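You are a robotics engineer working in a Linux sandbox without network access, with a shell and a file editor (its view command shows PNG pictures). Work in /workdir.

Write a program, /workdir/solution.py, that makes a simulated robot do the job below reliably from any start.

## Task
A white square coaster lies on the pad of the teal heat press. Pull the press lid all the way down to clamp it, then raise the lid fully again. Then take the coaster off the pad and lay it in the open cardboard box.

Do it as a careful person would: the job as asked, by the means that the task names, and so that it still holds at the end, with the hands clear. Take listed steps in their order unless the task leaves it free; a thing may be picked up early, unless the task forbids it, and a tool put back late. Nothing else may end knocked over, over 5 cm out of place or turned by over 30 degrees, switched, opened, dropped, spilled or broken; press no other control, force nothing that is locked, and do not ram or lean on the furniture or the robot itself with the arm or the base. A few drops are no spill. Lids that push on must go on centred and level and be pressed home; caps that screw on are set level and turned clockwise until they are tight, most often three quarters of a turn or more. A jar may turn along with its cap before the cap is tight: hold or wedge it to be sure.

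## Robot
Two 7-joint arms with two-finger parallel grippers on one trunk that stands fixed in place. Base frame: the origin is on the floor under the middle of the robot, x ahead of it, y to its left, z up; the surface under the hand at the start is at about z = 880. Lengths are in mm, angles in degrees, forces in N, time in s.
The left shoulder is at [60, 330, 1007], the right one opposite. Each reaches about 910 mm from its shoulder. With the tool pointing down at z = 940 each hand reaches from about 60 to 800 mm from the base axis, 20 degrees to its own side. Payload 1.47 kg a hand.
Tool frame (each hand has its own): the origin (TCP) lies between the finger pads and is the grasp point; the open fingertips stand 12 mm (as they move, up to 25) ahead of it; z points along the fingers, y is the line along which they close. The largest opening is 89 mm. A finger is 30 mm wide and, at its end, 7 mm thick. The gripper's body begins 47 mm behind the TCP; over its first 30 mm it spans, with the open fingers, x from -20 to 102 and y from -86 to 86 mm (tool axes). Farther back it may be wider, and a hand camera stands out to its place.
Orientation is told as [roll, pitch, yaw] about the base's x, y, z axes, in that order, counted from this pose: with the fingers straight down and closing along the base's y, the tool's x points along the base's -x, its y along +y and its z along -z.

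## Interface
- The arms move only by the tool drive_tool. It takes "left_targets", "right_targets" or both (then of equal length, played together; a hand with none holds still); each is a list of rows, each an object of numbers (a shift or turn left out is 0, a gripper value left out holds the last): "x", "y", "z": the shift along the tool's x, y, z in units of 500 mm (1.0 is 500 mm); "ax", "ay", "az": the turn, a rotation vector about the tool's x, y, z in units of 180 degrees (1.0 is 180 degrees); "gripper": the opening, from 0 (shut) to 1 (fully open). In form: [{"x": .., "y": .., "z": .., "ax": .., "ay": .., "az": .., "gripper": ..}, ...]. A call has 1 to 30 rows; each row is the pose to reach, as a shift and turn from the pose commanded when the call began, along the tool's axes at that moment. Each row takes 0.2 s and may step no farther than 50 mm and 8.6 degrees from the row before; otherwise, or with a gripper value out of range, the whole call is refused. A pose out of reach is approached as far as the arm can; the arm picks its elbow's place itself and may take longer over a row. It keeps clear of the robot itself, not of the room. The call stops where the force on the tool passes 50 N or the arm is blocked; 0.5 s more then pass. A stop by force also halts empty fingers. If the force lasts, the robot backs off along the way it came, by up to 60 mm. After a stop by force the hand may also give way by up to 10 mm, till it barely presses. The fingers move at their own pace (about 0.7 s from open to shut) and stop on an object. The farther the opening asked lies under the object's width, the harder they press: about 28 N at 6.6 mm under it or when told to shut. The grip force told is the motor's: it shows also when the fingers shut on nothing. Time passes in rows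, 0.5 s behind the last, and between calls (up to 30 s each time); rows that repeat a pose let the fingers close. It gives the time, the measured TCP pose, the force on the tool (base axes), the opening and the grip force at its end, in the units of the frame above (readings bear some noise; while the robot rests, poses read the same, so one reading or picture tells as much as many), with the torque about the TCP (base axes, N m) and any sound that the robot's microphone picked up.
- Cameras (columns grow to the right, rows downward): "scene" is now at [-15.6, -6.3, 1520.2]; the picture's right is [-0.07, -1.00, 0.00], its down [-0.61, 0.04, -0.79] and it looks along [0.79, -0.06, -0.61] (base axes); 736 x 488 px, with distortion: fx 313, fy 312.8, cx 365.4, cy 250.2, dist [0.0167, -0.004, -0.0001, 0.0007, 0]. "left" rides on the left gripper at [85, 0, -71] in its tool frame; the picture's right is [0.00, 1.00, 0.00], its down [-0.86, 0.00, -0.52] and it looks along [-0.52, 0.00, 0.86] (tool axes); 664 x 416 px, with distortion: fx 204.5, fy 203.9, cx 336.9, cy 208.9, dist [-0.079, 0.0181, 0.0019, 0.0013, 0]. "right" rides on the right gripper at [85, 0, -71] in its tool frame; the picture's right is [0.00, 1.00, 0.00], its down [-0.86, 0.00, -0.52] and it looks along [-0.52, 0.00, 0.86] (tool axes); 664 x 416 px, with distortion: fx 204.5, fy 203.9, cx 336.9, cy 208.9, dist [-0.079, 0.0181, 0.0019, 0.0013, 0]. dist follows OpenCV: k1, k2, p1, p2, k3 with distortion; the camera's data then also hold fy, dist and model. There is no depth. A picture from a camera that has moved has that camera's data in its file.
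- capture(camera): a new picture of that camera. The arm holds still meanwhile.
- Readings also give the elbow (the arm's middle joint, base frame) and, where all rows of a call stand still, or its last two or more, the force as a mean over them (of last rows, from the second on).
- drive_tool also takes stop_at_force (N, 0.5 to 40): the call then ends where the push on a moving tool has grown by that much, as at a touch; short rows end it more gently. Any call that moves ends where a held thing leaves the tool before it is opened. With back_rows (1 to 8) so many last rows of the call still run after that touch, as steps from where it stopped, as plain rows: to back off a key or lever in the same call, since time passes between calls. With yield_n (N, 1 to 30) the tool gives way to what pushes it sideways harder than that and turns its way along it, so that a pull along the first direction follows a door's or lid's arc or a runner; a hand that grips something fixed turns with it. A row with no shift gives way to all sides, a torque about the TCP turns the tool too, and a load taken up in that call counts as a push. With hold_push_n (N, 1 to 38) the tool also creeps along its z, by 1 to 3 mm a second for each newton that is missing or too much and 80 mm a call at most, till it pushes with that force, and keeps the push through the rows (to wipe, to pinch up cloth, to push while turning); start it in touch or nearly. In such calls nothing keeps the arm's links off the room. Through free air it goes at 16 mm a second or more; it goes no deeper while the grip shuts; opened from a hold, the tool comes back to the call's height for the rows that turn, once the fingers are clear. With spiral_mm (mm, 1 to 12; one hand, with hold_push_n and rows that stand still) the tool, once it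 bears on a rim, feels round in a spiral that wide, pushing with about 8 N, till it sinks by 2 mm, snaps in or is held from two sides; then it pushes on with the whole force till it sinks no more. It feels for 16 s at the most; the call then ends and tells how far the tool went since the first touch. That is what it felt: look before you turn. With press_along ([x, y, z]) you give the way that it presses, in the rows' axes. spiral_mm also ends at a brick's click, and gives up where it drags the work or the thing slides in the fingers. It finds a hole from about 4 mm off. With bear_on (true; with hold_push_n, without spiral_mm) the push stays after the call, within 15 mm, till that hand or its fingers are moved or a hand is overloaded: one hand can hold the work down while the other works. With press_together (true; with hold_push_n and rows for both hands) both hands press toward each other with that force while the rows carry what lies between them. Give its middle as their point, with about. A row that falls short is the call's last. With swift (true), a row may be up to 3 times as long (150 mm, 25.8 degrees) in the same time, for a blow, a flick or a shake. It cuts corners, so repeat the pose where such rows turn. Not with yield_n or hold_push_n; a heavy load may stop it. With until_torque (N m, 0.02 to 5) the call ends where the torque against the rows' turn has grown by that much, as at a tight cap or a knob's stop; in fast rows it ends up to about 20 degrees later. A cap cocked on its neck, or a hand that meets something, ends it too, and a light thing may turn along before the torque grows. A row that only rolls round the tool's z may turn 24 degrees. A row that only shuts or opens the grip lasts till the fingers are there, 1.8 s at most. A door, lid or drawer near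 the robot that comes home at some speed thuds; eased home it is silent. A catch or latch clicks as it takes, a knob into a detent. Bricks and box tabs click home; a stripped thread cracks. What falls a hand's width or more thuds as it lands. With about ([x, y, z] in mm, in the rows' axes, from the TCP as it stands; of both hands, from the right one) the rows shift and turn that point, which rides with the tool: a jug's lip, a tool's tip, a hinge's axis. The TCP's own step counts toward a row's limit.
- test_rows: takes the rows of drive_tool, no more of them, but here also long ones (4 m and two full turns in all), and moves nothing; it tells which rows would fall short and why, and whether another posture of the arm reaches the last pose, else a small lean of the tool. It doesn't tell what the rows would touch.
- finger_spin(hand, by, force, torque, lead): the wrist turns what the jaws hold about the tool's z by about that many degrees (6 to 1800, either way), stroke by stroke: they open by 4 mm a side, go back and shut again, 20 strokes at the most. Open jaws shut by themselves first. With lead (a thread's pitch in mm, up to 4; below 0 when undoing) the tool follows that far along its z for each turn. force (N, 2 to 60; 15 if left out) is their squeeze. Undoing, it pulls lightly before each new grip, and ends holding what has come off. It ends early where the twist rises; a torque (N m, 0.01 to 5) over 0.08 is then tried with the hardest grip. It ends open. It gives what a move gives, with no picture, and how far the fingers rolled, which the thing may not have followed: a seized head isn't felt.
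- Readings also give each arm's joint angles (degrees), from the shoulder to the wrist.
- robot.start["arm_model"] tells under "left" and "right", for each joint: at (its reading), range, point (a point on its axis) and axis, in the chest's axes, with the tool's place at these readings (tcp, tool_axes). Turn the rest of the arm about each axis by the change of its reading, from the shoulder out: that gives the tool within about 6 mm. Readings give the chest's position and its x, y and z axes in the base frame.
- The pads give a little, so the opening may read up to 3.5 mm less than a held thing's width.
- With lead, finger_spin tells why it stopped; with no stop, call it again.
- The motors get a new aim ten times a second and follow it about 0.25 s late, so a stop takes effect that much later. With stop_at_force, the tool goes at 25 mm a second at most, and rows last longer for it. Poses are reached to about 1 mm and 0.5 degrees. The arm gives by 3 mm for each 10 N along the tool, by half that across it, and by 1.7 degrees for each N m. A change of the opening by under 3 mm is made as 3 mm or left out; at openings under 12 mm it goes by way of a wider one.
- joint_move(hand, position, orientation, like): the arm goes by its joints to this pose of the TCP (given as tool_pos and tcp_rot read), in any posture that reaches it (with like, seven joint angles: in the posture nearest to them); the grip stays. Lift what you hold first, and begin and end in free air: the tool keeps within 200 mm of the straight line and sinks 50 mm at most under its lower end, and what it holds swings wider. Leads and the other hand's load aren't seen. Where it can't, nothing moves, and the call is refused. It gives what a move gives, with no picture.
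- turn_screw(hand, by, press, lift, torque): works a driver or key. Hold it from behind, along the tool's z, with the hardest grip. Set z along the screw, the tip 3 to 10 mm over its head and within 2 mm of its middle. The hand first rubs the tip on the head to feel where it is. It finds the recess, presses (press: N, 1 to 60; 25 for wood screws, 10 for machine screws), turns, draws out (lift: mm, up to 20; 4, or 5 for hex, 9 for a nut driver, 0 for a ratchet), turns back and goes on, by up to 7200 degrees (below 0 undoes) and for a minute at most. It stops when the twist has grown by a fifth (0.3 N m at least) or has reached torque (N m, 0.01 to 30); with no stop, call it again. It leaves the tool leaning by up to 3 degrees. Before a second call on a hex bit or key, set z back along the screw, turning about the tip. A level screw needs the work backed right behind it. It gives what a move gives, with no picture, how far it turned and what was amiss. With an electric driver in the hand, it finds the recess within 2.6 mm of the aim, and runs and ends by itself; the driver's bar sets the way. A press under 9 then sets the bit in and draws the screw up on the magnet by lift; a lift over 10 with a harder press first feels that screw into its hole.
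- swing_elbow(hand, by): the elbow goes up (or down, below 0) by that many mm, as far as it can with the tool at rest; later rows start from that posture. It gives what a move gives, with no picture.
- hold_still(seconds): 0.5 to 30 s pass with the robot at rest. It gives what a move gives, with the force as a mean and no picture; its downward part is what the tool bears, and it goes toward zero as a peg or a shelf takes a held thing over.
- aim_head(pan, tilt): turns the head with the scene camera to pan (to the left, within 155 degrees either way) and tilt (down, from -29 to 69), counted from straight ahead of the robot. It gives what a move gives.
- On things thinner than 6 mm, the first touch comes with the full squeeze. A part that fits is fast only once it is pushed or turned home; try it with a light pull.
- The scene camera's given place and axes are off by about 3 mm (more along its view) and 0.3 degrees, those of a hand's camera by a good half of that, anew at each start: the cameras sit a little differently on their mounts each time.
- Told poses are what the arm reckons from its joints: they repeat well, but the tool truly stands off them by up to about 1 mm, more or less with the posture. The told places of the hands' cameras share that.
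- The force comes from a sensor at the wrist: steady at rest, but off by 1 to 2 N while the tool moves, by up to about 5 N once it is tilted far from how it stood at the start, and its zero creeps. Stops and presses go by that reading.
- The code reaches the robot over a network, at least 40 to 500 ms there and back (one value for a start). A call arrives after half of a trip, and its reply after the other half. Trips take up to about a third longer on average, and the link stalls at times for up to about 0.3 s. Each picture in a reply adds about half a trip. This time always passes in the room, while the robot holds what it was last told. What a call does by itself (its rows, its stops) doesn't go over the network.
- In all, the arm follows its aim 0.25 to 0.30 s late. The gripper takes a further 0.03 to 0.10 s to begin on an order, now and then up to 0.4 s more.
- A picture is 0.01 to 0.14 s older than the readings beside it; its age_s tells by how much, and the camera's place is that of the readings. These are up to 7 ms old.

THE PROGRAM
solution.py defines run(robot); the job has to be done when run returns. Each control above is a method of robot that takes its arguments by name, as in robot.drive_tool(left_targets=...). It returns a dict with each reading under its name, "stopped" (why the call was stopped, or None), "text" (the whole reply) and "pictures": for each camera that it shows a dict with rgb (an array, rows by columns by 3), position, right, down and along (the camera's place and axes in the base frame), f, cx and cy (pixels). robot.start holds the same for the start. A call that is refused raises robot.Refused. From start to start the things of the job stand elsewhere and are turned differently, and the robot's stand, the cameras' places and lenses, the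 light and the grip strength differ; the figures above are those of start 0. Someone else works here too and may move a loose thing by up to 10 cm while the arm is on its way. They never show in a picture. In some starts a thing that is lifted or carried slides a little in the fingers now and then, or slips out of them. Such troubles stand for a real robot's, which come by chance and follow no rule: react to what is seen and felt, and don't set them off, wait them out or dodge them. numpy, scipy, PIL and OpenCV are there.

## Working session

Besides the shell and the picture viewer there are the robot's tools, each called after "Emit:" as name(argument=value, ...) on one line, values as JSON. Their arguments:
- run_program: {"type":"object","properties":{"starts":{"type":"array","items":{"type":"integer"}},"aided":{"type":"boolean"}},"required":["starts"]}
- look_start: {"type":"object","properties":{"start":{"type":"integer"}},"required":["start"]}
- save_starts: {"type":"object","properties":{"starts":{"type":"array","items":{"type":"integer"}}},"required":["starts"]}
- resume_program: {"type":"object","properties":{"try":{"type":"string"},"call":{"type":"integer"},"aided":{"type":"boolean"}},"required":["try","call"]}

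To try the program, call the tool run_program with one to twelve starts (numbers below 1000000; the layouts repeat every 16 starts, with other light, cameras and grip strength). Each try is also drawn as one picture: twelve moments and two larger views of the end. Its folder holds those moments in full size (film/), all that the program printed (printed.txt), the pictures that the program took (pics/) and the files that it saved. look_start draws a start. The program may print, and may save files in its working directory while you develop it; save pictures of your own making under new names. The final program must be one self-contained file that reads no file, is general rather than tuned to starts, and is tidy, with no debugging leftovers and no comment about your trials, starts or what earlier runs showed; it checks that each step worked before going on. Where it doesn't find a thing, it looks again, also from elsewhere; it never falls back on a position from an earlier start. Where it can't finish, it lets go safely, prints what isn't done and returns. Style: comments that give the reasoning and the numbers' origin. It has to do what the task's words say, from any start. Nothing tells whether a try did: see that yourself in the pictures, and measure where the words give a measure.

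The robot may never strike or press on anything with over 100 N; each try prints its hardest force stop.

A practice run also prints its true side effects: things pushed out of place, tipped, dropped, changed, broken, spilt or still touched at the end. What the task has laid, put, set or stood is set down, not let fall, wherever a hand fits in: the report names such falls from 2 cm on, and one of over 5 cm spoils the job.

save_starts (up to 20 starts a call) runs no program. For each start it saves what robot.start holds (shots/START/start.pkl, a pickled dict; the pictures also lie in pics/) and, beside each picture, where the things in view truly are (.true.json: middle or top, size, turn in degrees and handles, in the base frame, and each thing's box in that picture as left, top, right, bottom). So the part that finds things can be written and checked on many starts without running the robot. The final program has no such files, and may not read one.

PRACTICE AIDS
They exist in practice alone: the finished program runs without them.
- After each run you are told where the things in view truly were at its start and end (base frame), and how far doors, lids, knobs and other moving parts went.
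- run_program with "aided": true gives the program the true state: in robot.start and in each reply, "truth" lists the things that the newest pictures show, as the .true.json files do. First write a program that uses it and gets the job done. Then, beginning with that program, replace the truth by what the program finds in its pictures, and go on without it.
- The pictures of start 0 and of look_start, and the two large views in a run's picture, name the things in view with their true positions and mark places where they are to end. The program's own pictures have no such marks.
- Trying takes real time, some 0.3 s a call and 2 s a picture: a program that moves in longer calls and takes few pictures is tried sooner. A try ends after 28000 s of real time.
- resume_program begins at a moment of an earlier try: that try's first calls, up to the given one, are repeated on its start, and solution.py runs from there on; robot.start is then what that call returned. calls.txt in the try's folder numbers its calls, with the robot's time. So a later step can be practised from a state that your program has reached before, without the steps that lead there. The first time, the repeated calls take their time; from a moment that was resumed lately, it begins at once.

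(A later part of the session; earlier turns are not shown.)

```bash
cd /workdir; cat src/a_head.py src/b_see.py
```

```text
"""Clamp a coaster in the heat press, raise the lid, and lay the coaster in the box.

The left hand works the lid. The right hand moves the coaster. That is 95 mm
square, wider than the jaws open, so it has to be taken by its faces: a fingertip
slides it over the pad's edge, the jaws pinch the overhang, stand the coaster on
its far edge and take a deep grip. In the box it is stood on its edge again and
lowered flat on one finger.

Lengths are in mm, angles in degrees, forces in N, all in the base frame.
"""
from collections import namedtuple
from itertools import chain, product

import cv2
import numpy as np
from scipy.optimize import least_squares
from scipy.spatial.transform import Rotation

# Sizes of the things, as measured on them. Where they stand is found in pictures.
TABLE = 880.0                        # the surface under the hands, from the task
BASE_TOP = TABLE + 63                # the teal base of the press
PAD_TOP = TABLE + 75                 # the red pad on it
PAD_SIZE = (200.0, 200.0, 12.0)
BASE_SIZE = (400.0, 300.0)
BASE_FROM_PAD = 10.0                 # the base's middle lies that far behind the pad's
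HINGE_FROM_PAD = (165.0, 50.0)       # behind and above the middle of the pad's top
BAR_RADIUS = 310.0                   # from the hinge to the handle's bar
BAR_LEAD = 6.0                       # the bar stands that much above the lid's angle
BAR_THICKNESS = 22.0
LID_OPEN = 65.0
SIDE, THICKNESS = 95.0, 4.0          # the coaster
COASTER_SIZE = (SIDE, SIDE, THICKNESS)
BOX_INSIDE = (162.0, 142.0)
BOX_WALL = 4.0
BOX_FLOOR = TABLE + 4
BOX_RIM = TABLE + 50

X, Y, Z = np.eye(3)
Pose = namedtuple("Pose", "at axes")  # a point, and a 3 x 3 matrix with axes as columns


class Trouble(Exception):
    """A step did not come out as planned."""


def cos(degrees):
    return np.cos(np.radians(degrees))


def sin(degrees):
    return np.sin(np.radians(degrees))


def unit(vector):
    return vector / np.linalg.norm(vector, axis=-1, keepdims=True)


def level(yaw):
    """Axes of a thing that lies flat, turned by yaw."""
    return Rotation.from_euler("z", yaw, degrees=True).as_matrix()


def heading(vector):
    return np.degrees(np.arctan2(vector[1], vector[0]))


def nearest_side(yaw, to=0.0):
    """Of the four headings of a rectangle's sides, the one nearest to `to`."""
    return to + (yaw - to + 45) % 90 - 45


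# ---------------------------------------------------------------- seeing

# What a fit may change, of the shifts along a slab's own x, y, z and the turns about them.
IN_PLANE, ANY_HEIGHT, ANY_POSE = (0, 1, 5), (0, 1, 2, 5), range(6)


class View:
    """A picture with its camera model and its colour measures.

    Colours are judged by the logarithms of channel ratios, which shade and
    exposure leave alone. Measured as (red/green, green/blue): the pad has
    (0.55..0.8, 0..0.3), the teal (below -0.4, about 0), the coaster
    (-0.05..0.13, 0..0.15), wood and cardboard (0.15..0.37, 0.35..0.6).
    """

    def __init__(self, picture):
        self.origin = np.asarray(picture["position"], float)
        self.axes = np.array([picture[k] for k in ("right", "down", "along")], float)
        self.focal = np.array([picture["f"], picture.get("fy", picture["f"])], float)
        # The given centre counts from the corner of the first pixel, arrays from its middle.
        self.middle = np.array([picture["cx"], picture["cy"]], float) - 0.5
        self.lens = np.asarray(picture.get("dist", np.zeros(5)), float)
        # A slight blur and a small offset keep grain out of the ratios of dark pixels.
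        rgb = cv2.GaussianBlur(picture["rgb"].astype(np.float32), (0, 0), 0.8) + 2
        red, green, blue = cv2.split(rgb)
        self.redness = np.log(red / green)
        self.yellowness = np.log(green / blue)
        self.light = np.log(rgb.mean(axis=2))
        # Only white is strong in its weakest channel.
        self.paleness = rgb.min(axis=2) / np.median(rgb.max(axis=2))
        self.red = (self.redness > 0.35) & (self.redness - self.yellowness > 0.2)
        self.teal = (self.redness < -0.3) & (np.abs(self.yellowness) < 0.25)
        self.white = ((np.abs(self.redness - 0.04) < 0.16)
                      & (np.abs(self.yellowness - 0.08) < 0.17) & (self.paleness > 0.6))
        self.brown = ((np.abs(self.redness - 0.3) < 0.2)
                      & (np.abs(self.yellowness - 0.45) < 0.22))

    def project(self, points):
        """Pixels of points; far off the picture for what the camera can't see."""
        local = (points - self.origin) @ self.axes.T
        depth = np.maximum(local[..., 2], 1e-3)
        x, y = local[..., 0] / depth, local[..., 1] / depth
        # The lens polynomial holds to the picture's corners, r^2 of about 4.
        seen = x * x + y * y < 4.5
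        x, y = np.where(seen, x, 0), np.where(seen, y, 0)
        r2 = x * x + y * y
        k1, k2, p1, p2, k3 = self.lens
        radial = 1 + r2 * (k1 + r2 * (k2 + r2 * k3))
        bent = np.stack([x * radial + 2 * p1 * x * y + p2 * (r2 + 2 * x * x),
                         y * radial + 2 * p2 * x * y + p1 * (r2 + 2 * y * y)], axis=-1)
        return np.where(seen[..., None], bent * self.focal + self.middle, -1000.0)

    def straighten(self, pixels):
        """Pixels as slopes (right, down) of their rays, free of distortion."""
        scaled = (np.asarray(pixels, float) - self.middle) / self.focal
        return cv2.undistortPoints(scaled.reshape(-1, 1, 2), np.eye(3), self.lens)[:, 0]

    def on_level(self, pixels, height):
        """Where the pixels' rays meet a level plane, as (x, y)."""
        slopes = self.straighten(pixels)
        rays = np.column_stack([slopes, np.ones(len(slopes))]) @ self.axes
        reach = (height - self.origin[2]) / np.minimum(rays[:, 2], -0.02)
        return self.origin[:2] + rays[:, :2] * reach[:, None]

    def read(self, image, points):
        return sample(image, self.project(points))


def sample(image, pixels):
    """The image's values at these pixels; NaN outside it."""
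    grid = np.asarray(pixels, np.float32)
    flat = grid.reshape(len(grid), -1, 2)
    values = cv2.remap(image.astype(np.float32, copy=False), flat, None, cv2.INTER_LINEAR)
    inside = ((flat >= 0) & (flat <= np.array(image.shape[::-1]) - 1)).all(axis=-1)
    return np.where(inside, values, np.nan).reshape(grid.shape[:-1])


def patches(mask, least=80):
    """Outlines of the mask's patches of at least that many pixels, largest first."""
    clean = cv2.morphologyEx(mask.astype(np.uint8), cv2.MORPH_OPEN, np.ones((3, 3)))
    found = cv2.findContours(clean, cv2.RETR_EXTERNAL, cv2.CHAIN_APPROX_NONE)[0]
    found = sorted(found, key=cv2.contourArea, reverse=True)
    return [outline[:, 0] for outline in found if cv2.contourArea(outline) >= least]


def surround(mask, outline):
    """The share of a band 3 to 6 pixels outside the outline that lies in the mask."""
    filled = cv2.fillPoly(np.zeros(mask.shape, np.uint8), [outline], 1)
    band = cv2.dilate(filled, np.ones((13, 13))) > cv2.dilate(filled, np.ones((7, 7)))
    return mask[band].mean() if band.any() else 0.0


def flat_rectangle(view, outline, height):
    """Pose and side lengths of the level rectangle that the outline would be."""
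    (x, y), sides, yaw = cv2.minAreaRect(view.on_level(outline, height).astype(np.float32))
    return Pose(np.array([x, y, height]), level(nearest_side(yaw))), np.array(sides)


def slab_outline(view, pose, size):
    """Points, in a slab's own frame, along the edges that bound it in this view.

    These are the edges with one face turned to the camera and one turned away.
    Each point comes with a second, 1 mm farther along its edge.
    """
    half = np.array(size) / 2
    camera = (view.origin - pose.at) @ pose.axes
    points, onward = [], []
    for along, sign_a, sign_b in product((0, 1), (-1, 1), (-1, 1)):
        across = 1 - along
        if (sign_a * camera[across] > half[across]) == (sign_b * camera[2] > half[2]):
            continue
        edge = np.zeros((24, 3))
        edge[:, along] = np.linspace(-0.88, 0.88, 24) * half[along]
        edge[:, across], edge[:, 2] = sign_a * half[across], sign_b * half[2]
        points.append(edge)
        onward.append(edge + np.eye(3)[along])
    return np.reshape(points, (-1, 3)), np.reshape(onward, (-1, 3))


def edge_marks(view, image, drop, pose, size, reach):
    """Where the image falls most steeply, within `reach` pixels of a slab's outline.

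    Gives the outline's points at which it falls by more than `drop`, the pixels
    of the falls, the outward directions there, and how many points were tried.
    """
    points, onward = slab_outline(view, pose, size)
    if not len(points):
        return points, np.zeros((0, 2)), np.zeros((0, 2)), 0
    pixels = view.project(pose.at + points @ pose.axes.T)
    tangent = view.project(pose.at + onward @ pose.axes.T) - pixels
    outward = unit(tangent[:, ::-1] * [1, -1] + 1e-9)
    outward *= np.where((outward * (pixels - view.project(pose.at))).sum(1) < 0, -1, 1)[:, None]
    steps = np.arange(-reach - 1.5, reach + 1.51, 0.25)
    profile = sample(image, pixels[:, None] + steps[:, None] * outward[:, None])
    fall = np.nan_to_num(profile[:, :-12] - profile[:, 12:])      # over 3 pixels
    best = fall.argmax(axis=1)
    good = (fall.max(axis=1) > drop) & (best > 0) & (best < fall.shape[1] - 1)
    marks = pixels + steps[best + 6, None] * outward
    return points[good], marks[good], outward[good], len(points)


def fit_slab(views, feature, drop, pose, size, free):
    """Move a slab till its outline lies on the edges of a feature in the views.

    Gives the pose and the share of the outline that is borne out, in the view
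    that shows it best.
    """
    def moved(change):
        twist = np.zeros(6)
        twist[list(free)] = change
        turn = Rotation.from_rotvec(twist[3:], degrees=True).as_matrix()
        return Pose(pose.at + pose.axes @ twist[:3], pose.axes @ turn)

    def misses(trial):
        # In units of what may be expected: a pixel, and 1.5 mm for the camera's place.
        return [((view.project(trial.at + points @ trial.axes.T) - marks) * outward).sum(1)
                / (1 + 1.5 * view.focal[0] / np.linalg.norm(pose.at - view.origin))
                for view, (points, marks, outward, _) in zip(views, found)]

    for reach in (8, 5, 4):
        found = [edge_marks(v, getattr(v, feature), drop, pose, size, reach) for v in views]
        if sum(len(marks[0]) for marks in found) < 20:
            return pose, 0.0
        # The small second term holds still what the visible edges leave open.
        fit = least_squares(lambda c: np.concatenate(misses(moved(c)) + [0.01 * c]),
                            np.zeros(len(free)), loss="soft_l1", f_scale=0.5)
        pose = moved(fit.x)
    return pose, max((np.abs(miss) < 1).sum() / max(marks[3], 1)
                     for miss, marks in zip(misses(pose), found))


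def fit_pad(views, pad, free=IN_PLANE):
    """Refine the pose of the pad's top, with x pointing to the hinge; None if it isn't there."""
    sink = Z * PAD_SIZE[2] / 2
    # From red to teal the redness falls by 1.2; half of that marks the edge.
    slab, borne = fit_slab(views, "redness", 0.6, Pose(pad.at - sink, pad.axes), PAD_SIZE, free)
    return Pose(slab.at + sink, slab.axes) if borne > 0.5 else None


def fit_pad_close(view, pad):
    """Refine the pad from a hand's view, and correct that view's height by the pad's.

    The camera's place may be 5 mm off, which a slanted view turns into errors along
    the table. From close by, the pad's known size shows how far below it truly is.
    """
    seen = fit_pad([view], pad, ANY_HEIGHT)
    if seen is None or abs(seen.at[2] - PAD_TOP) > 10:
        return pad
    error = (seen.at[2] - PAD_TOP) * Z
    view.origin = view.origin - error
    return Pose(seen.at - error, seen.axes)


def find_pad(views):
    """The pad is the red square of the right size that has teal around it."""
    for view in views:
        for outline in patches(view.red, 300):
            guess, sides = flat_rectangle(view, outline, PAD_TOP)
            if np.abs(sides - PAD_SIZE[0]).max() < 35 and surround(view.teal, outline) > 0.5:
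                pad = fit_pad(views, guess)
                if pad:
                    return pad
    return None


def bar_point(pad, lid):
    """The middle of the handle's bar when the lid stands at that angle."""
    hinge = np.array([HINGE_FROM_PAD[0], 0, HINGE_FROM_PAD[1]])
    spoke = BAR_RADIUS * np.array([-cos(lid + BAR_LEAD), 0, sin(lid + BAR_LEAD)])
    return pad.at + pad.axes @ (hinge + spoke)


def find_lid(view, pad):
    """The lid's angle: where the handle's black bar shows between lighter sides."""
    angles = np.arange(-2, LID_OPEN + 6, 0.2)
    across = pad.axes[:, 1]
    middles = np.array([bar_point(pad, angle) for angle in angles])
    aside = unit(np.cross(middles - view.origin, across))[:, None]
    bars = middles[:, None] + np.linspace(-45, 45, 19)[:, None] * across
    contrasts = []
    for side, (inner, outer) in product((-1, 1), ((0.2, 0.6), (0.4, 0.8))):
        dark, bright = (view.read(view.light, bars + side * share * BAR_THICKNESS * aside)
                        for share in (inner, outer))
        contrasts.append(np.nan_to_num(bright - dark).mean(axis=1))
    score = np.minimum(contrasts[0] + contrasts[1], contrasts[2] + contrasts[3]) / 2
    # The bar is over twice as dark as the wall, a step of 0.7; ask for half of that.
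    return angles[score.argmax()] if score.max() > 0.35 else None


def rim_contrast(view, places):
    """How well the view bears out the box's rim at each place (x, y, z, yaw), up to 1.

    Box and table are much the same brown, but the rim's top catches the light:
    it is brighter, by 0.1 to 0.6, than whatever shows just inside it, and mostly
    also than what shows just outside.
    """
    depths = np.tile(BOX_INSIDE, 2)[:, None, None]
    widths = np.tile(BOX_INSIDE[::-1], 2)[:, None, None]
    yaws = places[:, 3, None, None] + np.arange(0, 360, 90)[:, None]
    out = np.stack([cos(yaws), sin(yaws), 0 * yaws], axis=-1)
    rim = (places[:, None, None, :3] + out * (depths + BOX_WALL) / 2
           + np.cross(Z, out) * np.linspace(-0.45, 0.45, 15)[:, None] * widths)
    # Compare with points a wall's thickness or, from afar, two pixels away.
    distance = np.linalg.norm(rim - view.origin, axis=-1, keepdims=True)
    step = out * np.maximum(BOX_WALL, 2 * distance / view.focal[0])
    top, inner, outer = (view.read(view.light, p) for p in (rim, rim - step, rim + step))
    contrast = 0.75 * np.tanh((top - inner) / 0.12) + 0.25 * np.tanh((top - outer) / 0.12)
    sides = np.nan_to_num(contrast * view.read(view.brown, rim)).mean(axis=2)
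    # Two strong edges are found at any corner; three or four make a box.
    return np.sort(sides, axis=1) @ [0.25, 0.35, 0.25, 0.15]


def rim_candidates(view):
    """Likely places (x, y, z, yaw) of the rim anywhere on the table within reach."""
    cell, half = 3.0, 42
    xs, ys = np.arange(100, 900, cell), np.arange(-750, 750, cell)
    plane = np.stack(np.broadcast_arrays(xs[None], ys[:, None], BOX_RIM), axis=-1)
    light = np.nan_to_num(view.read(view.light, plane), nan=view.light.mean()).astype(np.float32)
    # Thin bright lines on brown, as seen from above at the rim's height.
    ridges = np.tanh((light - cv2.GaussianBlur(light, (0, 0), 2.0)) / 0.05)
    ridges = (ridges * np.nan_to_num(view.read(view.brown, plane))).astype(np.float32)
    sides = ((np.array(BOX_INSIDE) + BOX_WALL) / cell).tolist()
    found = []
    for yaw in range(0, 180, 3):
        corners = np.round(cv2.boxPoints(((half, half), sides, yaw)) * 16).astype(np.int32)
        frame = np.zeros((2 * half + 1, 2 * half + 1), np.uint8)
        cv2.polylines(frame, [corners], True, 255, lineType=cv2.LINE_AA, shift=4)
        score = cv2.filter2D(ridges, -1, frame / frame.sum(), borderType=cv2.BORDER_CONSTANT)
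        row, column = np.unravel_index(score.argmax(), score.shape)
        found.append((xs[column], ys[row], BOX_RIM, yaw))
    found = np.array(found)
    return list(found[np.argsort(-rim_contrast(view, found))[:6]])


def fit_rim(view, place):
    """The best score near a place of the rim, and the pose of the box that earns it."""
    grid = np.array(list(product(range(-2, 3), range(-2, 3), (-1, 0, 1), range(-2, 3))))
    # From close by, an error in the camera's height shows as one of scale, so the
    # rim may slide along the line of sight by a few millimetres.
    sight = unit(place[:3] - view.origin)
    grid = np.column_stack([grid[:, :2] @ [X, Y] + 0.6 * grid[:, 2:3] * sight, 0.6 * grid[:, 3]])
    for pitch in (4.0, 2.0, 1.0):
        places = place + grid * pitch
        scores = rim_contrast(view, places)
        # The score is flat across the rim's width, so take the middle of its peak.
        place = np.average(places, axis=0, weights=np.exp((scores - scores.max()) / 0.02))
    return scores.max(), Pose(np.array([*place[:2], BOX_FLOOR]), level(place[3]))


def fit_box(view, box):
    """Score and pose of the box if it stands within about 10 mm of where it is expected."""
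    return fit_rim(view, np.array([*box.at[:2], BOX_RIM, heading(box.axes[:, 0])]))


def find_box(view, last=None):
    """Pose of the middle of the box's floor, with x along its longer side, or None."""
    # A rim in full view scores 0.5 to 0.8, wood grain and shadows under 0.4.
    fits = [fit for fit in (fit_rim(view, place) for place in rim_candidates(view)) if fit[0] > 0.45]
    if last is not None:
        # Where it stood before, less will do, as the hand may hide a side. And since the
        # box is nearly square, a rival turned by 90 degrees must be clearly better.
        score, box = fit_box(view, last)
        if score > 0.35:
            fits.append((score + 0.05, box))
    return max(fits, key=lambda fit: fit[0], default=(0, None))[1]


def fit_coaster(views, guess, free=IN_PLANE):
    # The coaster is over twice as pale as anything it lies on; 0.25 is a third of that step.
    return fit_slab(views, "paleness", 0.25, guess, COASTER_SIZE, free)


def find_lying(view, height):
    """Poses of the white squares of the coaster's size that lie flat at that height."""
    for outline in patches(view.white):
        guess, sides = flat_rectangle(view, outline, height + THICKNESS / 2)
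        # Blur and the coaster's own rim add a few millimetres, cover takes some away.
        if sides.min() > SIDE - 25 and abs(sides.max() - SIDE) < 14:
            coaster, borne = fit_coaster([view], guess)
            if borne > 0.6:
                yield coaster


def find_tilted(view):
    """Poses, with z upward, that the white four-cornered patches would have as the coaster."""
    square = np.array([[-1, 1, 0], [1, 1, 0], [1, -1, 0], [-1, -1, 0]]) * SIDE / 2
    for outline in patches(view.white, 200):
        hull = cv2.convexHull(view.straighten(outline).astype(np.float32))
        corners = cv2.approxPolyDP(hull, 0.04 * cv2.arcLength(hull, True), True)
        if len(corners) != 4:
            continue
        # A flat square seen from one place has two possible poses; try both.
        _, turns, shifts, _ = cv2.solvePnPGeneric(square, corners[:, 0].astype(float), np.eye(3),
                                                  None, flags=cv2.SOLVEPNP_IPPE)
        for turn, shift in zip(turns, shifts):
            axes = view.axes.T @ cv2.Rodrigues(turn)[0]
            guess = Pose(view.origin + shift[:, 0] @ view.axes,
                         axes if axes[2, 2] > 0 else axes * [1, -1, -1])
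            if np.isfinite(axes).all():
                coaster, borne = fit_coaster([view], guess, ANY_POSE)
                if borne > 0.75:
                    yield coaster


def find_on_pad(view, pad):
    """Pose of the coaster if it lies on the pad or is tipped over its edge, else None."""
    for coaster in chain(find_lying(view, PAD_TOP), find_tilted(view)):
        offset = np.abs((coaster.at - pad.at) @ pad.axes)
        # From the pad down to the base, 12 mm lower, it slopes by 15 degrees at most.
        if offset.max() < (PAD_SIZE[0] + SIDE) / 2 and offset[2] < 15 and coaster.axes[2, 2] > cos(20):
            return coaster
    return None


def find_overlap(view, tool):
    """How far the held coaster reaches up between the fingers, or None if it doesn't show."""
    def held(overlap):
        tip = tool.at + finger_reach(THICKNESS) * tool.axes[:, 2]
        return Pose(tip + (SIDE / 2 - overlap) * tool.axes[:, 2], tool.axes[:, [2, 0, 1]])

    # Its free end is where the white stops along the fingers' line.
    overlaps = np.arange(0.0, 70.0)
    ends = np.array([held(o).at for o in overlaps]) + SIDE / 2 * tool.axes[:, 2]
    lines = ends[:, None] + np.linspace(-35, 35, 9)[:, None] * tool.axes[:, 0]
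    before, beyond = (np.nan_to_num(view.read(view.paleness, lines + step * tool.axes[:, 2]))
                      for step in (-5, 5))
    coaster, borne = fit_coaster([view], held(overlaps[(before - beyond).mean(axis=1).argmax()]))
    if borne < 0.4:
        return None
    return (held(0).at - coaster.at) @ tool.axes[:, 2]
```

```bash
cd /workdir; cat src/c_move.py; sed -n 1,290p src/d_job.py
```

```text
# ---------------------------------------------------------------- moving

Waypoint = namedtuple("Waypoint", "at axes gap", defaults=(None,))
FULL_GAP = 89.0
TIP_THICKNESS = 7.0


def finger_reach(gap):
    """How far the tips stand ahead of the TCP: 25 mm shut and 12 mm open, on 62 mm links."""
    return 25 + np.sqrt(62 ** 2 - (gap / 2 - 6) ** 2) - 62


def slant(yaw, pitch):
    """Tool axes for fingers that point along a heading and `pitch` degrees down.

    One finger is above the other and the camera is on the left, where it stays
    off the work and sees the fingers from the side.
    """
    return level(yaw) @ np.array([[0, sin(pitch), cos(pitch)],
                                  [1, 0, 0],
                                  [0, cos(pitch), -sin(pitch)]])


def tip_at(point, axes, gap):
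    """The waypoint that puts the lower finger's inner tip edge on a point."""
    return Waypoint(point - finger_reach(gap) * axes[:, 2] + gap / 2 * axes[:, 1], axes, gap)


def heel_at(point, axes, gap=0.0):
    """The same for that finger's outer tip edge, the lowest part of a slanted hand."""
    return tip_at(point + TIP_THICKNESS * axes[:, 1], axes, gap)


def prop(foot, yaw, tilt, pitch, overlap, gap):
    """The waypoint that props up the coaster's near edge on the lower finger.

    The coaster stands on its far edge at `foot`, `tilt` degrees from level, and
    its near edge lies `overlap` up from the finger's tip.
    """
    axes = slant(yaw, pitch)
    edge = foot + SIDE * level(yaw) @ [-cos(tilt), 0, sin(tilt)]
    return tip_at(edge + overlap * axes[:, 2], axes, gap)


def gripping(waypoint):
    """The same place, with the grip left as it is."""
    return waypoint._replace(gap=None)


class Hand:
    """One arm, driven to poses in the base frame."""

    def __init__(self, robot, name):
        self.robot, self.name = robot, name
        self.reply = robot.start
        self.clicked = False
        self.shoulder = (robot.start["chest position"]
                         + np.dot(robot.start["arm_model"][name]["point"][0], robot.start["chest axes"]))

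    def reading(self, key):
        return np.asarray(self.reply[f"{self.name}_{key}"], float)

    @property
    def pose(self):
        turn = Rotation.from_euler("xyz", self.reading("tcp_rot"), degrees=True).as_matrix()
        return Pose(self.reading("tool_pos"), turn * [-1, 1, -1])

    @property
    def gap(self):
        return float(self.reading("finger_gap"))

    def reaches(self, waypoint):
        """The wrist, 247 mm behind the TCP, gets 724 mm from the shoulder; keep 14 in hand."""
        return np.linalg.norm(waypoint.at - 247 * waypoint.axes[:, 2] - self.shoulder) < 710

    def look(self):
        return View(self.robot.capture(camera=self.name)["pictures"][self.name])

    def play(self, rows, **options):
        self.reply = self.robot.drive_tool(**{f"{self.name}_targets": rows}, **options)
        self.clicked |= "click" in self.reply["text"]

    def drive(self, *waypoints, step=40.0, **options):
        """Go straight through the waypoints. Gives why the arm stopped early, or None."""
        poses = []
        at, axes = self.pose
        for waypoint in waypoints:
            turn = Rotation.from_matrix(axes.T @ waypoint.axes).as_rotvec()
            # A row may step 50 mm and 8.6 degrees; stay somewhat under both.
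            count = int(np.ceil(max(np.linalg.norm(waypoint.at - at) / step,
                                    np.degrees(np.linalg.norm(turn)) / 7.5, 1)))
            poses += [Waypoint(at + (waypoint.at - at) * share,
                               axes @ Rotation.from_rotvec(turn * share).as_matrix(), waypoint.gap)
                      for share in np.arange(1, count + 1) / count]
            at, axes = waypoint.at, waypoint.axes
        for first in range(0, len(poses), 30):
            self.play([self.row(pose) for pose in poses[first:first + 30]], **options)
            if self.reply["stopped"]:
                return self.reply["stopped"]
        return None

    def row(self, waypoint):
        at, axes = self.pose
        shift = (waypoint.at - at) @ axes / 500
        turn = Rotation.from_matrix(axes.T @ waypoint.axes).as_rotvec() / np.pi
        row = dict(zip(("x", "y", "z", "ax", "ay", "az"), map(float, (*shift, *turn))))
        if waypoint.gap is not None:
            row["gripper"] = float(waypoint.gap) / FULL_GAP
        return row

    def move(self, *waypoints, **options):
        """Drive, and insist on getting there."""
        stopped = self.drive(*waypoints, **options)
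        # Rows are told from the commanded pose, which is up to 0.5 degrees off the
        # measured one: some 5 mm at the end of a long way.
        if stopped or np.linalg.norm(self.pose.at - waypoints[-1].at) > 12:
            raise Trouble(f"the {self.name} hand fell short of its goal ({stopped or 'out of reach'})")

    def shifted(self, shift, gap=None):
        return Waypoint(self.pose.at + shift, self.pose.axes, gap)

    def touch_down(self, farthest):
        """Sink till something is felt; 3 N is just over the sensor's error in motion."""
        stopped = self.drive(self.shifted(-farthest * Z), step=2.5, stop_at_force=3)
        if not stopped or "force" not in stopped:
            raise Trouble(f"the {self.name} hand felt no surface where one was expected")

    def grip(self, gap):
        self.play([{"gripper": gap / FULL_GAP}])

    def tip(self, gap):
        """Where the lower finger's inner tip edge is, at that opening."""
        at, axes = self.pose
        return at + finger_reach(gap) * axes[:, 2] - gap / 2 * axes[:, 1]

    def heel_height(self, gap=0.0):
        return self.tip(gap)[2] - TIP_THICKNESS * self.pose.axes[2, 1]


# ---------------------------------------------------------------- the lid

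class Lid:
    """Works the press lid with the left hand, which grips the middle of the bar."""

    # The hand points 25 degrees down at the open lid and 45 at the shut one, which
    # keeps the wrist within reach and off the press. It turns on the round bar.
    PITCH_OPEN, PITCH_SHUT = 25.0, 45.0
    GAP = 46.0           # 12 mm of room on either side of the bar
    SHORT = 3.0          # the TCP stays that far short of the bar's middle
    NUDGE = 0.6          # degrees a step near a stop; against it each adds 5 to 10 N

    def __init__(self, hand, pad):
        self.hand, self.pad = hand, pad
        self.home = hand.pose
        # The jaws fit the bar either way up. Take the roll that turns the last
        # joint toward the middle of its range.
        self.roll = [-1, -1, 1] if hand.reading("joint angles")[6] < 0 else [1, 1, 1]
        self.tare = np.zeros(3)
        self.near = False
        self.last_angle = LID_OPEN   # as last seen or felt; the task begins with it up

    def grasp_pose(self, angle, back=0.0):
        pitch = np.interp(angle, (0, LID_OPEN), (self.PITCH_SHUT, self.PITCH_OPEN))
        axes = slant(heading(self.pad.axes[:, 0]), pitch) * self.roll
        return Waypoint(bar_point(self.pad, angle) - (self.SHORT + back) * axes[:, 2], axes, self.GAP)

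    def inspect(self, expected):
        """Look at the handle from in front of it, and give the lid's angle."""
        for back in (80, 110, 140):
            self.hand.move(self.grasp_pose(expected, back))
            view = self.hand.look()
            self.pad = fit_pad([view], self.pad) or self.pad
            angle = find_lid(view, self.pad)
            if angle is not None:
                self.last_angle = angle
                return angle
        raise Trouble("the lid's handle was not found")

    def take(self, angle):
        self.hand.move(self.grasp_pose(angle, 45))
        self.near = True
        self.hand.move(self.grasp_pose(angle), step=5, stop_at_force=15)
        self.tare = self.hand.reading("contact_force")
        self.hand.grip(0)
        self.check_hold()

    def check_hold(self):
        if abs(self.hand.gap - BAR_THICKNESS) > 5:
            raise Trouble("the lid's handle is not between the fingers")
        self.last_angle = self.angle

    def let_go(self):
        if self.near:
            self.hand.grip(self.GAP)
            self.hand.move(self.hand.shifted(-80 * self.hand.pose.axes[:, 2]))
            self.near = False

    @property
    def angle(self):
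        """The lid's angle, by where the gripping hand is."""
        at, axes = self.hand.pose
        behind, _, above = (at + self.SHORT * axes[:, 2] - self.pad.at) @ self.pad.axes
        return heading([HINGE_FROM_PAD[0] - behind, above - HINGE_FROM_PAD[1]]) - BAR_LEAD

    @property
    def opening_way(self):
        return self.pad.axes @ [sin(self.angle + BAR_LEAD), 0, cos(self.angle + BAR_LEAD)]

    @property
    def load(self):
        """The lid's push on the hand, counted toward open."""
        return (self.hand.reading("contact_force") - self.tare) @ self.opening_way

    def swing_to(self, goal):
        """Follow the bar's arc, in stages short enough to stay within a millimetre of it."""
        stages = np.linspace(self.angle, goal, int(abs(goal - self.angle) / 16) + 2)
        for start, end in zip(stages, stages[1:]):
            self.pull(*[gripping(self.grasp_pose(a)) for a in np.linspace(start, end, 5)[1:]])

    def nudge(self, by):
        """Tell the hand a small angle farther along the arc."""
        self.pull(self.hand.shifted(np.radians(by) * BAR_RADIUS * self.opening_way))

    def pull(self, *waypoints):
        """Move the gripping hand. It gives way to the lid, so it need not arrive."""
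        stopped = self.hand.drive(*waypoints)
        self.check_hold()
        if stopped:
            raise Trouble(f"the lid would not follow the hand ({stopped})")

    def ease(self):
        """Take the strain off at a stop, with the lid left where it is."""
        way = np.sign(self.load)
        for _ in range(8):
            if way * self.load < 6:
                return
            self.nudge(way * self.NUDGE)

    def clamp(self):
        """Pull the gripped lid down till its catch has clicked and it bears on the pad."""
        self.hand.clicked = False
        self.swing_to(2.5)
        for _ in range(16):
            # Without a click go on to 36 N; one more nudge would near the 50 N stop.
            if self.load > (14 if self.hand.clicked else 36):
                break
            self.nudge(-self.NUDGE)
        # The hinge's place is good to some 5 mm, which is one degree at the bar.
        if self.angle > 2 or self.load < 14:
            raise Trouble(f"the lid was not felt to shut; it stands at {self.angle:.0f} degrees")
        self.ease()

    def open_fully(self):
        """Raise the gripped lid till its stop is felt."""
        self.swing_to(max(self.angle, LID_OPEN - 4))
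        running = np.clip(-self.load, 8, 25)       # the hinge's friction, about 10 N
        for _ in range(16):
            if -self.load > running + 8:
                self.ease()
                return
            self.nudge(self.NUDGE)
        raise Trouble("the lid's upper stop was not felt")

    def park(self):
        """Shut the hand and take it up and aside, clear of the other arm's way to the pad."""
        self.let_go()
        aside = np.array([300, self.pad.at[1] + 230, PAD_TOP + 375])
        self.hand.move(Waypoint(aside, self.home.axes, 0))


# ---------------------------------------------------------------- the coaster

class Carrier:
    """Moves the coaster with the right hand."""

    DRAG_PITCH = 55.0    # steep enough to press, flat enough to stay under the raised lid
    SCOOP_PITCH = 35.0   # the flattest at which the hand clears the press's base
    STAND_PITCH = 72.0   # the wrist then keeps 50 mm from the raised lid
    LAY_PITCH = 78.0     # the lower finger then fits between coaster and box wall
    # Seen from the pad's middle, the coaster is slid to overhang the front edge by 30 mm,
    # a little to the right and turned by 10 degrees, so that the wrist clears the left arm.
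    LEDGE = Pose(np.array([-82.0, -40.0, 0.0]), level(10))
    DEEP = 52.0          # overlap for carrying; the palm is 72 mm behind the tips
    # Laying it flat: tilt, overlap, gap, and the foot's distance from the far wall. The
    # jaws open just ahead of the tilt, so that the upper finger never pins the coaster.
    RECLINE = ((72, 35, 18, 12), (60, 30, 24, 8), (45, 27, 34, 4),
               (30, 24, 44, 2), (20, 20, 52, 1.5), (12, 15, 56, 1))
    FOOT_ROOM = 14.0     # from the far wall at touch-down, for the upper finger

    def __init__(self, hand, head, pad):
        self.hand, self.head, self.pad = hand, head, pad
        self.overlap = self.DEEP     # how far the held coaster reaches in between the fingers
        self.misjudged = 0.0         # what the scene camera adds to that
        self.home = hand.pose

    @property
    def pad_yaw(self):
        return heading(self.pad.axes[:, 0])

    @property
    def holding(self):
        return 2 < self.hand.gap < 7 and self.hand.reading("grasp_force") > 5

    def on_pad(self, coaster):
        """The coaster's middle and turn, in the pad's frame."""
        return ((coaster.at - self.pad.at) @ self.pad.axes,
                nearest_side(heading(coaster.axes[:, 0]) - self.pad_yaw))

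    def gate(self):
        """A place right of the pad, low and clear of the raised lid, by which to come and go."""
        return heel_at(self.pad.at + self.pad.axes @ [-125, -150, 154],
                       slant(self.pad_yaw, self.DRAG_PITCH))

    def view_pad(self, spot):
        """Look at a spot on the pad from close by, and give the coaster's pose."""
        # The far and the left part may be out of reach, but show well from over the middle.
        near = np.minimum((spot - self.pad.at) @ self.pad.axes, 0) * [1, 1, 0]
        for offset in ([-45, 0, 70], [-75, -40, 110]):
            self.hand.move(heel_at(self.pad.at + self.pad.axes @ (near + offset),
                                   slant(self.pad_yaw, self.DRAG_PITCH)))
            view = self.hand.look()
            # With both taken from one picture, the camera's error drops out of the overhang.
            self.pad = fit_pad_close(view, self.pad)
            coaster = find_on_pad(view, self.pad)
            if coaster:
                return coaster
        raise Trouble("the coaster does not lie on the pad")

    def still_there(self, coaster):
        """A last look before touching, since others work here too."""
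        now, borne = fit_coaster([self.hand.look()], coaster, ANY_HEIGHT)
        # The fingers hide a fifth of its outline. Shifted by 20 mm, half of it fits at most.
        return borne > 0.6 and np.linalg.norm((now.at - coaster.at)[:2]) < 14

    def slide(self, coaster, goal):
        """Drag and twist the lying coaster to a pose under the shut fingertips."""
        twist = nearest_side(heading(goal.axes[:, 0]) - heading(coaster.axes[:, 0]))
        # The right arm turns freely to the left of straight ahead, so twist on that side.
        yaw, pitch = self.pad_yaw + max(0, -twist), self.DRAG_PITCH
        # Press 5 mm beyond the middle, or the coaster would tip once it overhangs.
        beyond = 5 * self.pad.axes[:, 0]
        spot = coaster.at + beyond + Z * THICKNESS / 2
        if not self.hand.reaches(heel_at(spot + 25 * Z, slant(yaw, pitch))):
            # Pointing away from the shoulder gains over 100 mm. The twist has to wait.
            yaw, pitch, twist = heading(spot - self.hand.shoulder), 45, 0
        axes = slant(yaw, pitch)
        self.hand.move(heel_at(spot + 25 * Z, axes), heel_at(spot + 10 * Z, axes))
        if self.still_there(coaster):
            self.hand.touch_down(22)
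            end = goal.at + beyond
            end[2] = self.hand.heel_height()
            # 4 N on the rubber tips is enough to take the coaster along.
            self.hand.move(gripping(heel_at(end, slant(yaw + twist, pitch))),
                           step=10, hold_push_n=4, press_along=(-Z @ axes).tolist())
        self.hand.move(self.hand.shifted(20 * Z))

    def overhangs(self, coaster):
        """Whether the finger can get 20 mm under the near edge without meeting the pad."""
        (behind, aside, _), yaw = self.on_pad(coaster)
        overhang = SIDE / 2 * cos(yaw) - behind - PAD_SIZE[0] / 2
        return (overhang > 23 + 15 * abs(sin(yaw)) and behind > 8 - PAD_SIZE[0] / 2
                and abs(aside - self.LEDGE.at[1]) < 20 and abs(yaw - heading(self.LEDGE.axes[:, 0])) < 7)

    def scoop(self, coaster):
        """Pinch the overhanging edge and stand the coaster up on its far edge."""
        hand, pitch, gap = self.hand, self.SCOOP_PITCH, 20.0
        yaw = nearest_side(heading(coaster.axes[:, 0]), self.pad_yaw)
        ahead, axes = level(yaw)[:, 0], slant(yaw, pitch)
        edge = coaster.at - ahead * SIDE / 2 - Z * THICKNESS / 2
        front = edge - 15 * ahead
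        hand.move(heel_at(front + 25 * Z, axes, gap), heel_at(front - 4 * Z, axes, gap))
        if not self.still_there(coaster):
            raise Trouble("the coaster has been moved")
        # There are just 12 mm under the coaster, so feel for the base and keep 1 mm over it.
        hand.touch_down(18)
        front[2] = hand.heel_height(gap) + 1
        if abs(front[2] - BASE_TOP) > 5:
            raise Trouble("the finger did not get down beside the pad")
        overlap = (edge[2] - front[2] - TIP_THICKNESS * cos(pitch)) / sin(pitch)
        # Push the coaster on by 5 mm, more than the camera's error, so that its edge
        # surely rests on the finger.
        foot = edge + (SIDE + 5) * ahead
        hand.move(heel_at(front, axes, gap), prop(foot, yaw, 0, pitch, overlap, gap),
                  step=5, stop_at_force=10)
        hand.grip(0)
        # The jaws bite at an angle, about 11 mm apart, and close as the coaster comes
        # into line with them. The bite shoves it on by 2 mm.
        bite = hand.gap
        if not 6 < bite < 16:
            raise Trouble("the fingers missed the coaster's edge")
        foot += 2 * ahead
        hand.move(*[gripping(prop(foot, yaw, tilt, pitch, overlap,
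                                  np.interp(tilt, (0, pitch), (bite, THICKNESS))))
                    for tilt in np.linspace(0, pitch, 7)[1:]])
        if not self.holding:
            raise Trouble("the coaster's edge slipped out of the fingers")
        hand.move(*[gripping(prop(foot + Z, yaw, tilt, tilt, overlap, THICKNESS))
                    for tilt in np.linspace(pitch, self.STAND_PITCH, 7)[1:]])

    def stand_on(self, height, farthest):
        """Lower the held coaster onto its edge; the hand's height then tells the overlap."""
        self.hand.touch_down(farthest)
        steepness = -self.hand.pose.axes[2, 2]
        overlap = SIDE - (self.hand.tip(THICKNESS)[2] - height) / steepness
        if not self.holding or not 3 < overlap < self.DEEP + 12:
            raise Trouble("the coaster did not come to stand where it should")
        self.overlap = overlap

    def lift(self):
        """Take a deep grip on the standing coaster, lift it, and see that the grip has held."""
        hand = self.hand
        self.stand_on(PAD_TOP, 20)
        for _ in range(4):
            along = hand.pose.axes[:, 2]
            # The coaster leans on the lower finger while the jaws slide down it.
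            hand.grip(12)
            hand.move(hand.shifted((self.DEEP - self.overlap) * along), step=6)
            hand.grip(0)
            self.overlap = self.DEEP
            hand.move(hand.shifted(-30 * along), step=15)
            self.check_grip()
            # A grip that has given by more than the camera's usual error is taken afresh.
            if self.overlap > self.DEEP - 13:
                return
            seen = self.overlap
            self.stand_on(PAD_TOP, 45)
            self.misjudged += seen - self.overlap
        raise Trouble("the coaster keeps sliding in the fingers")
```

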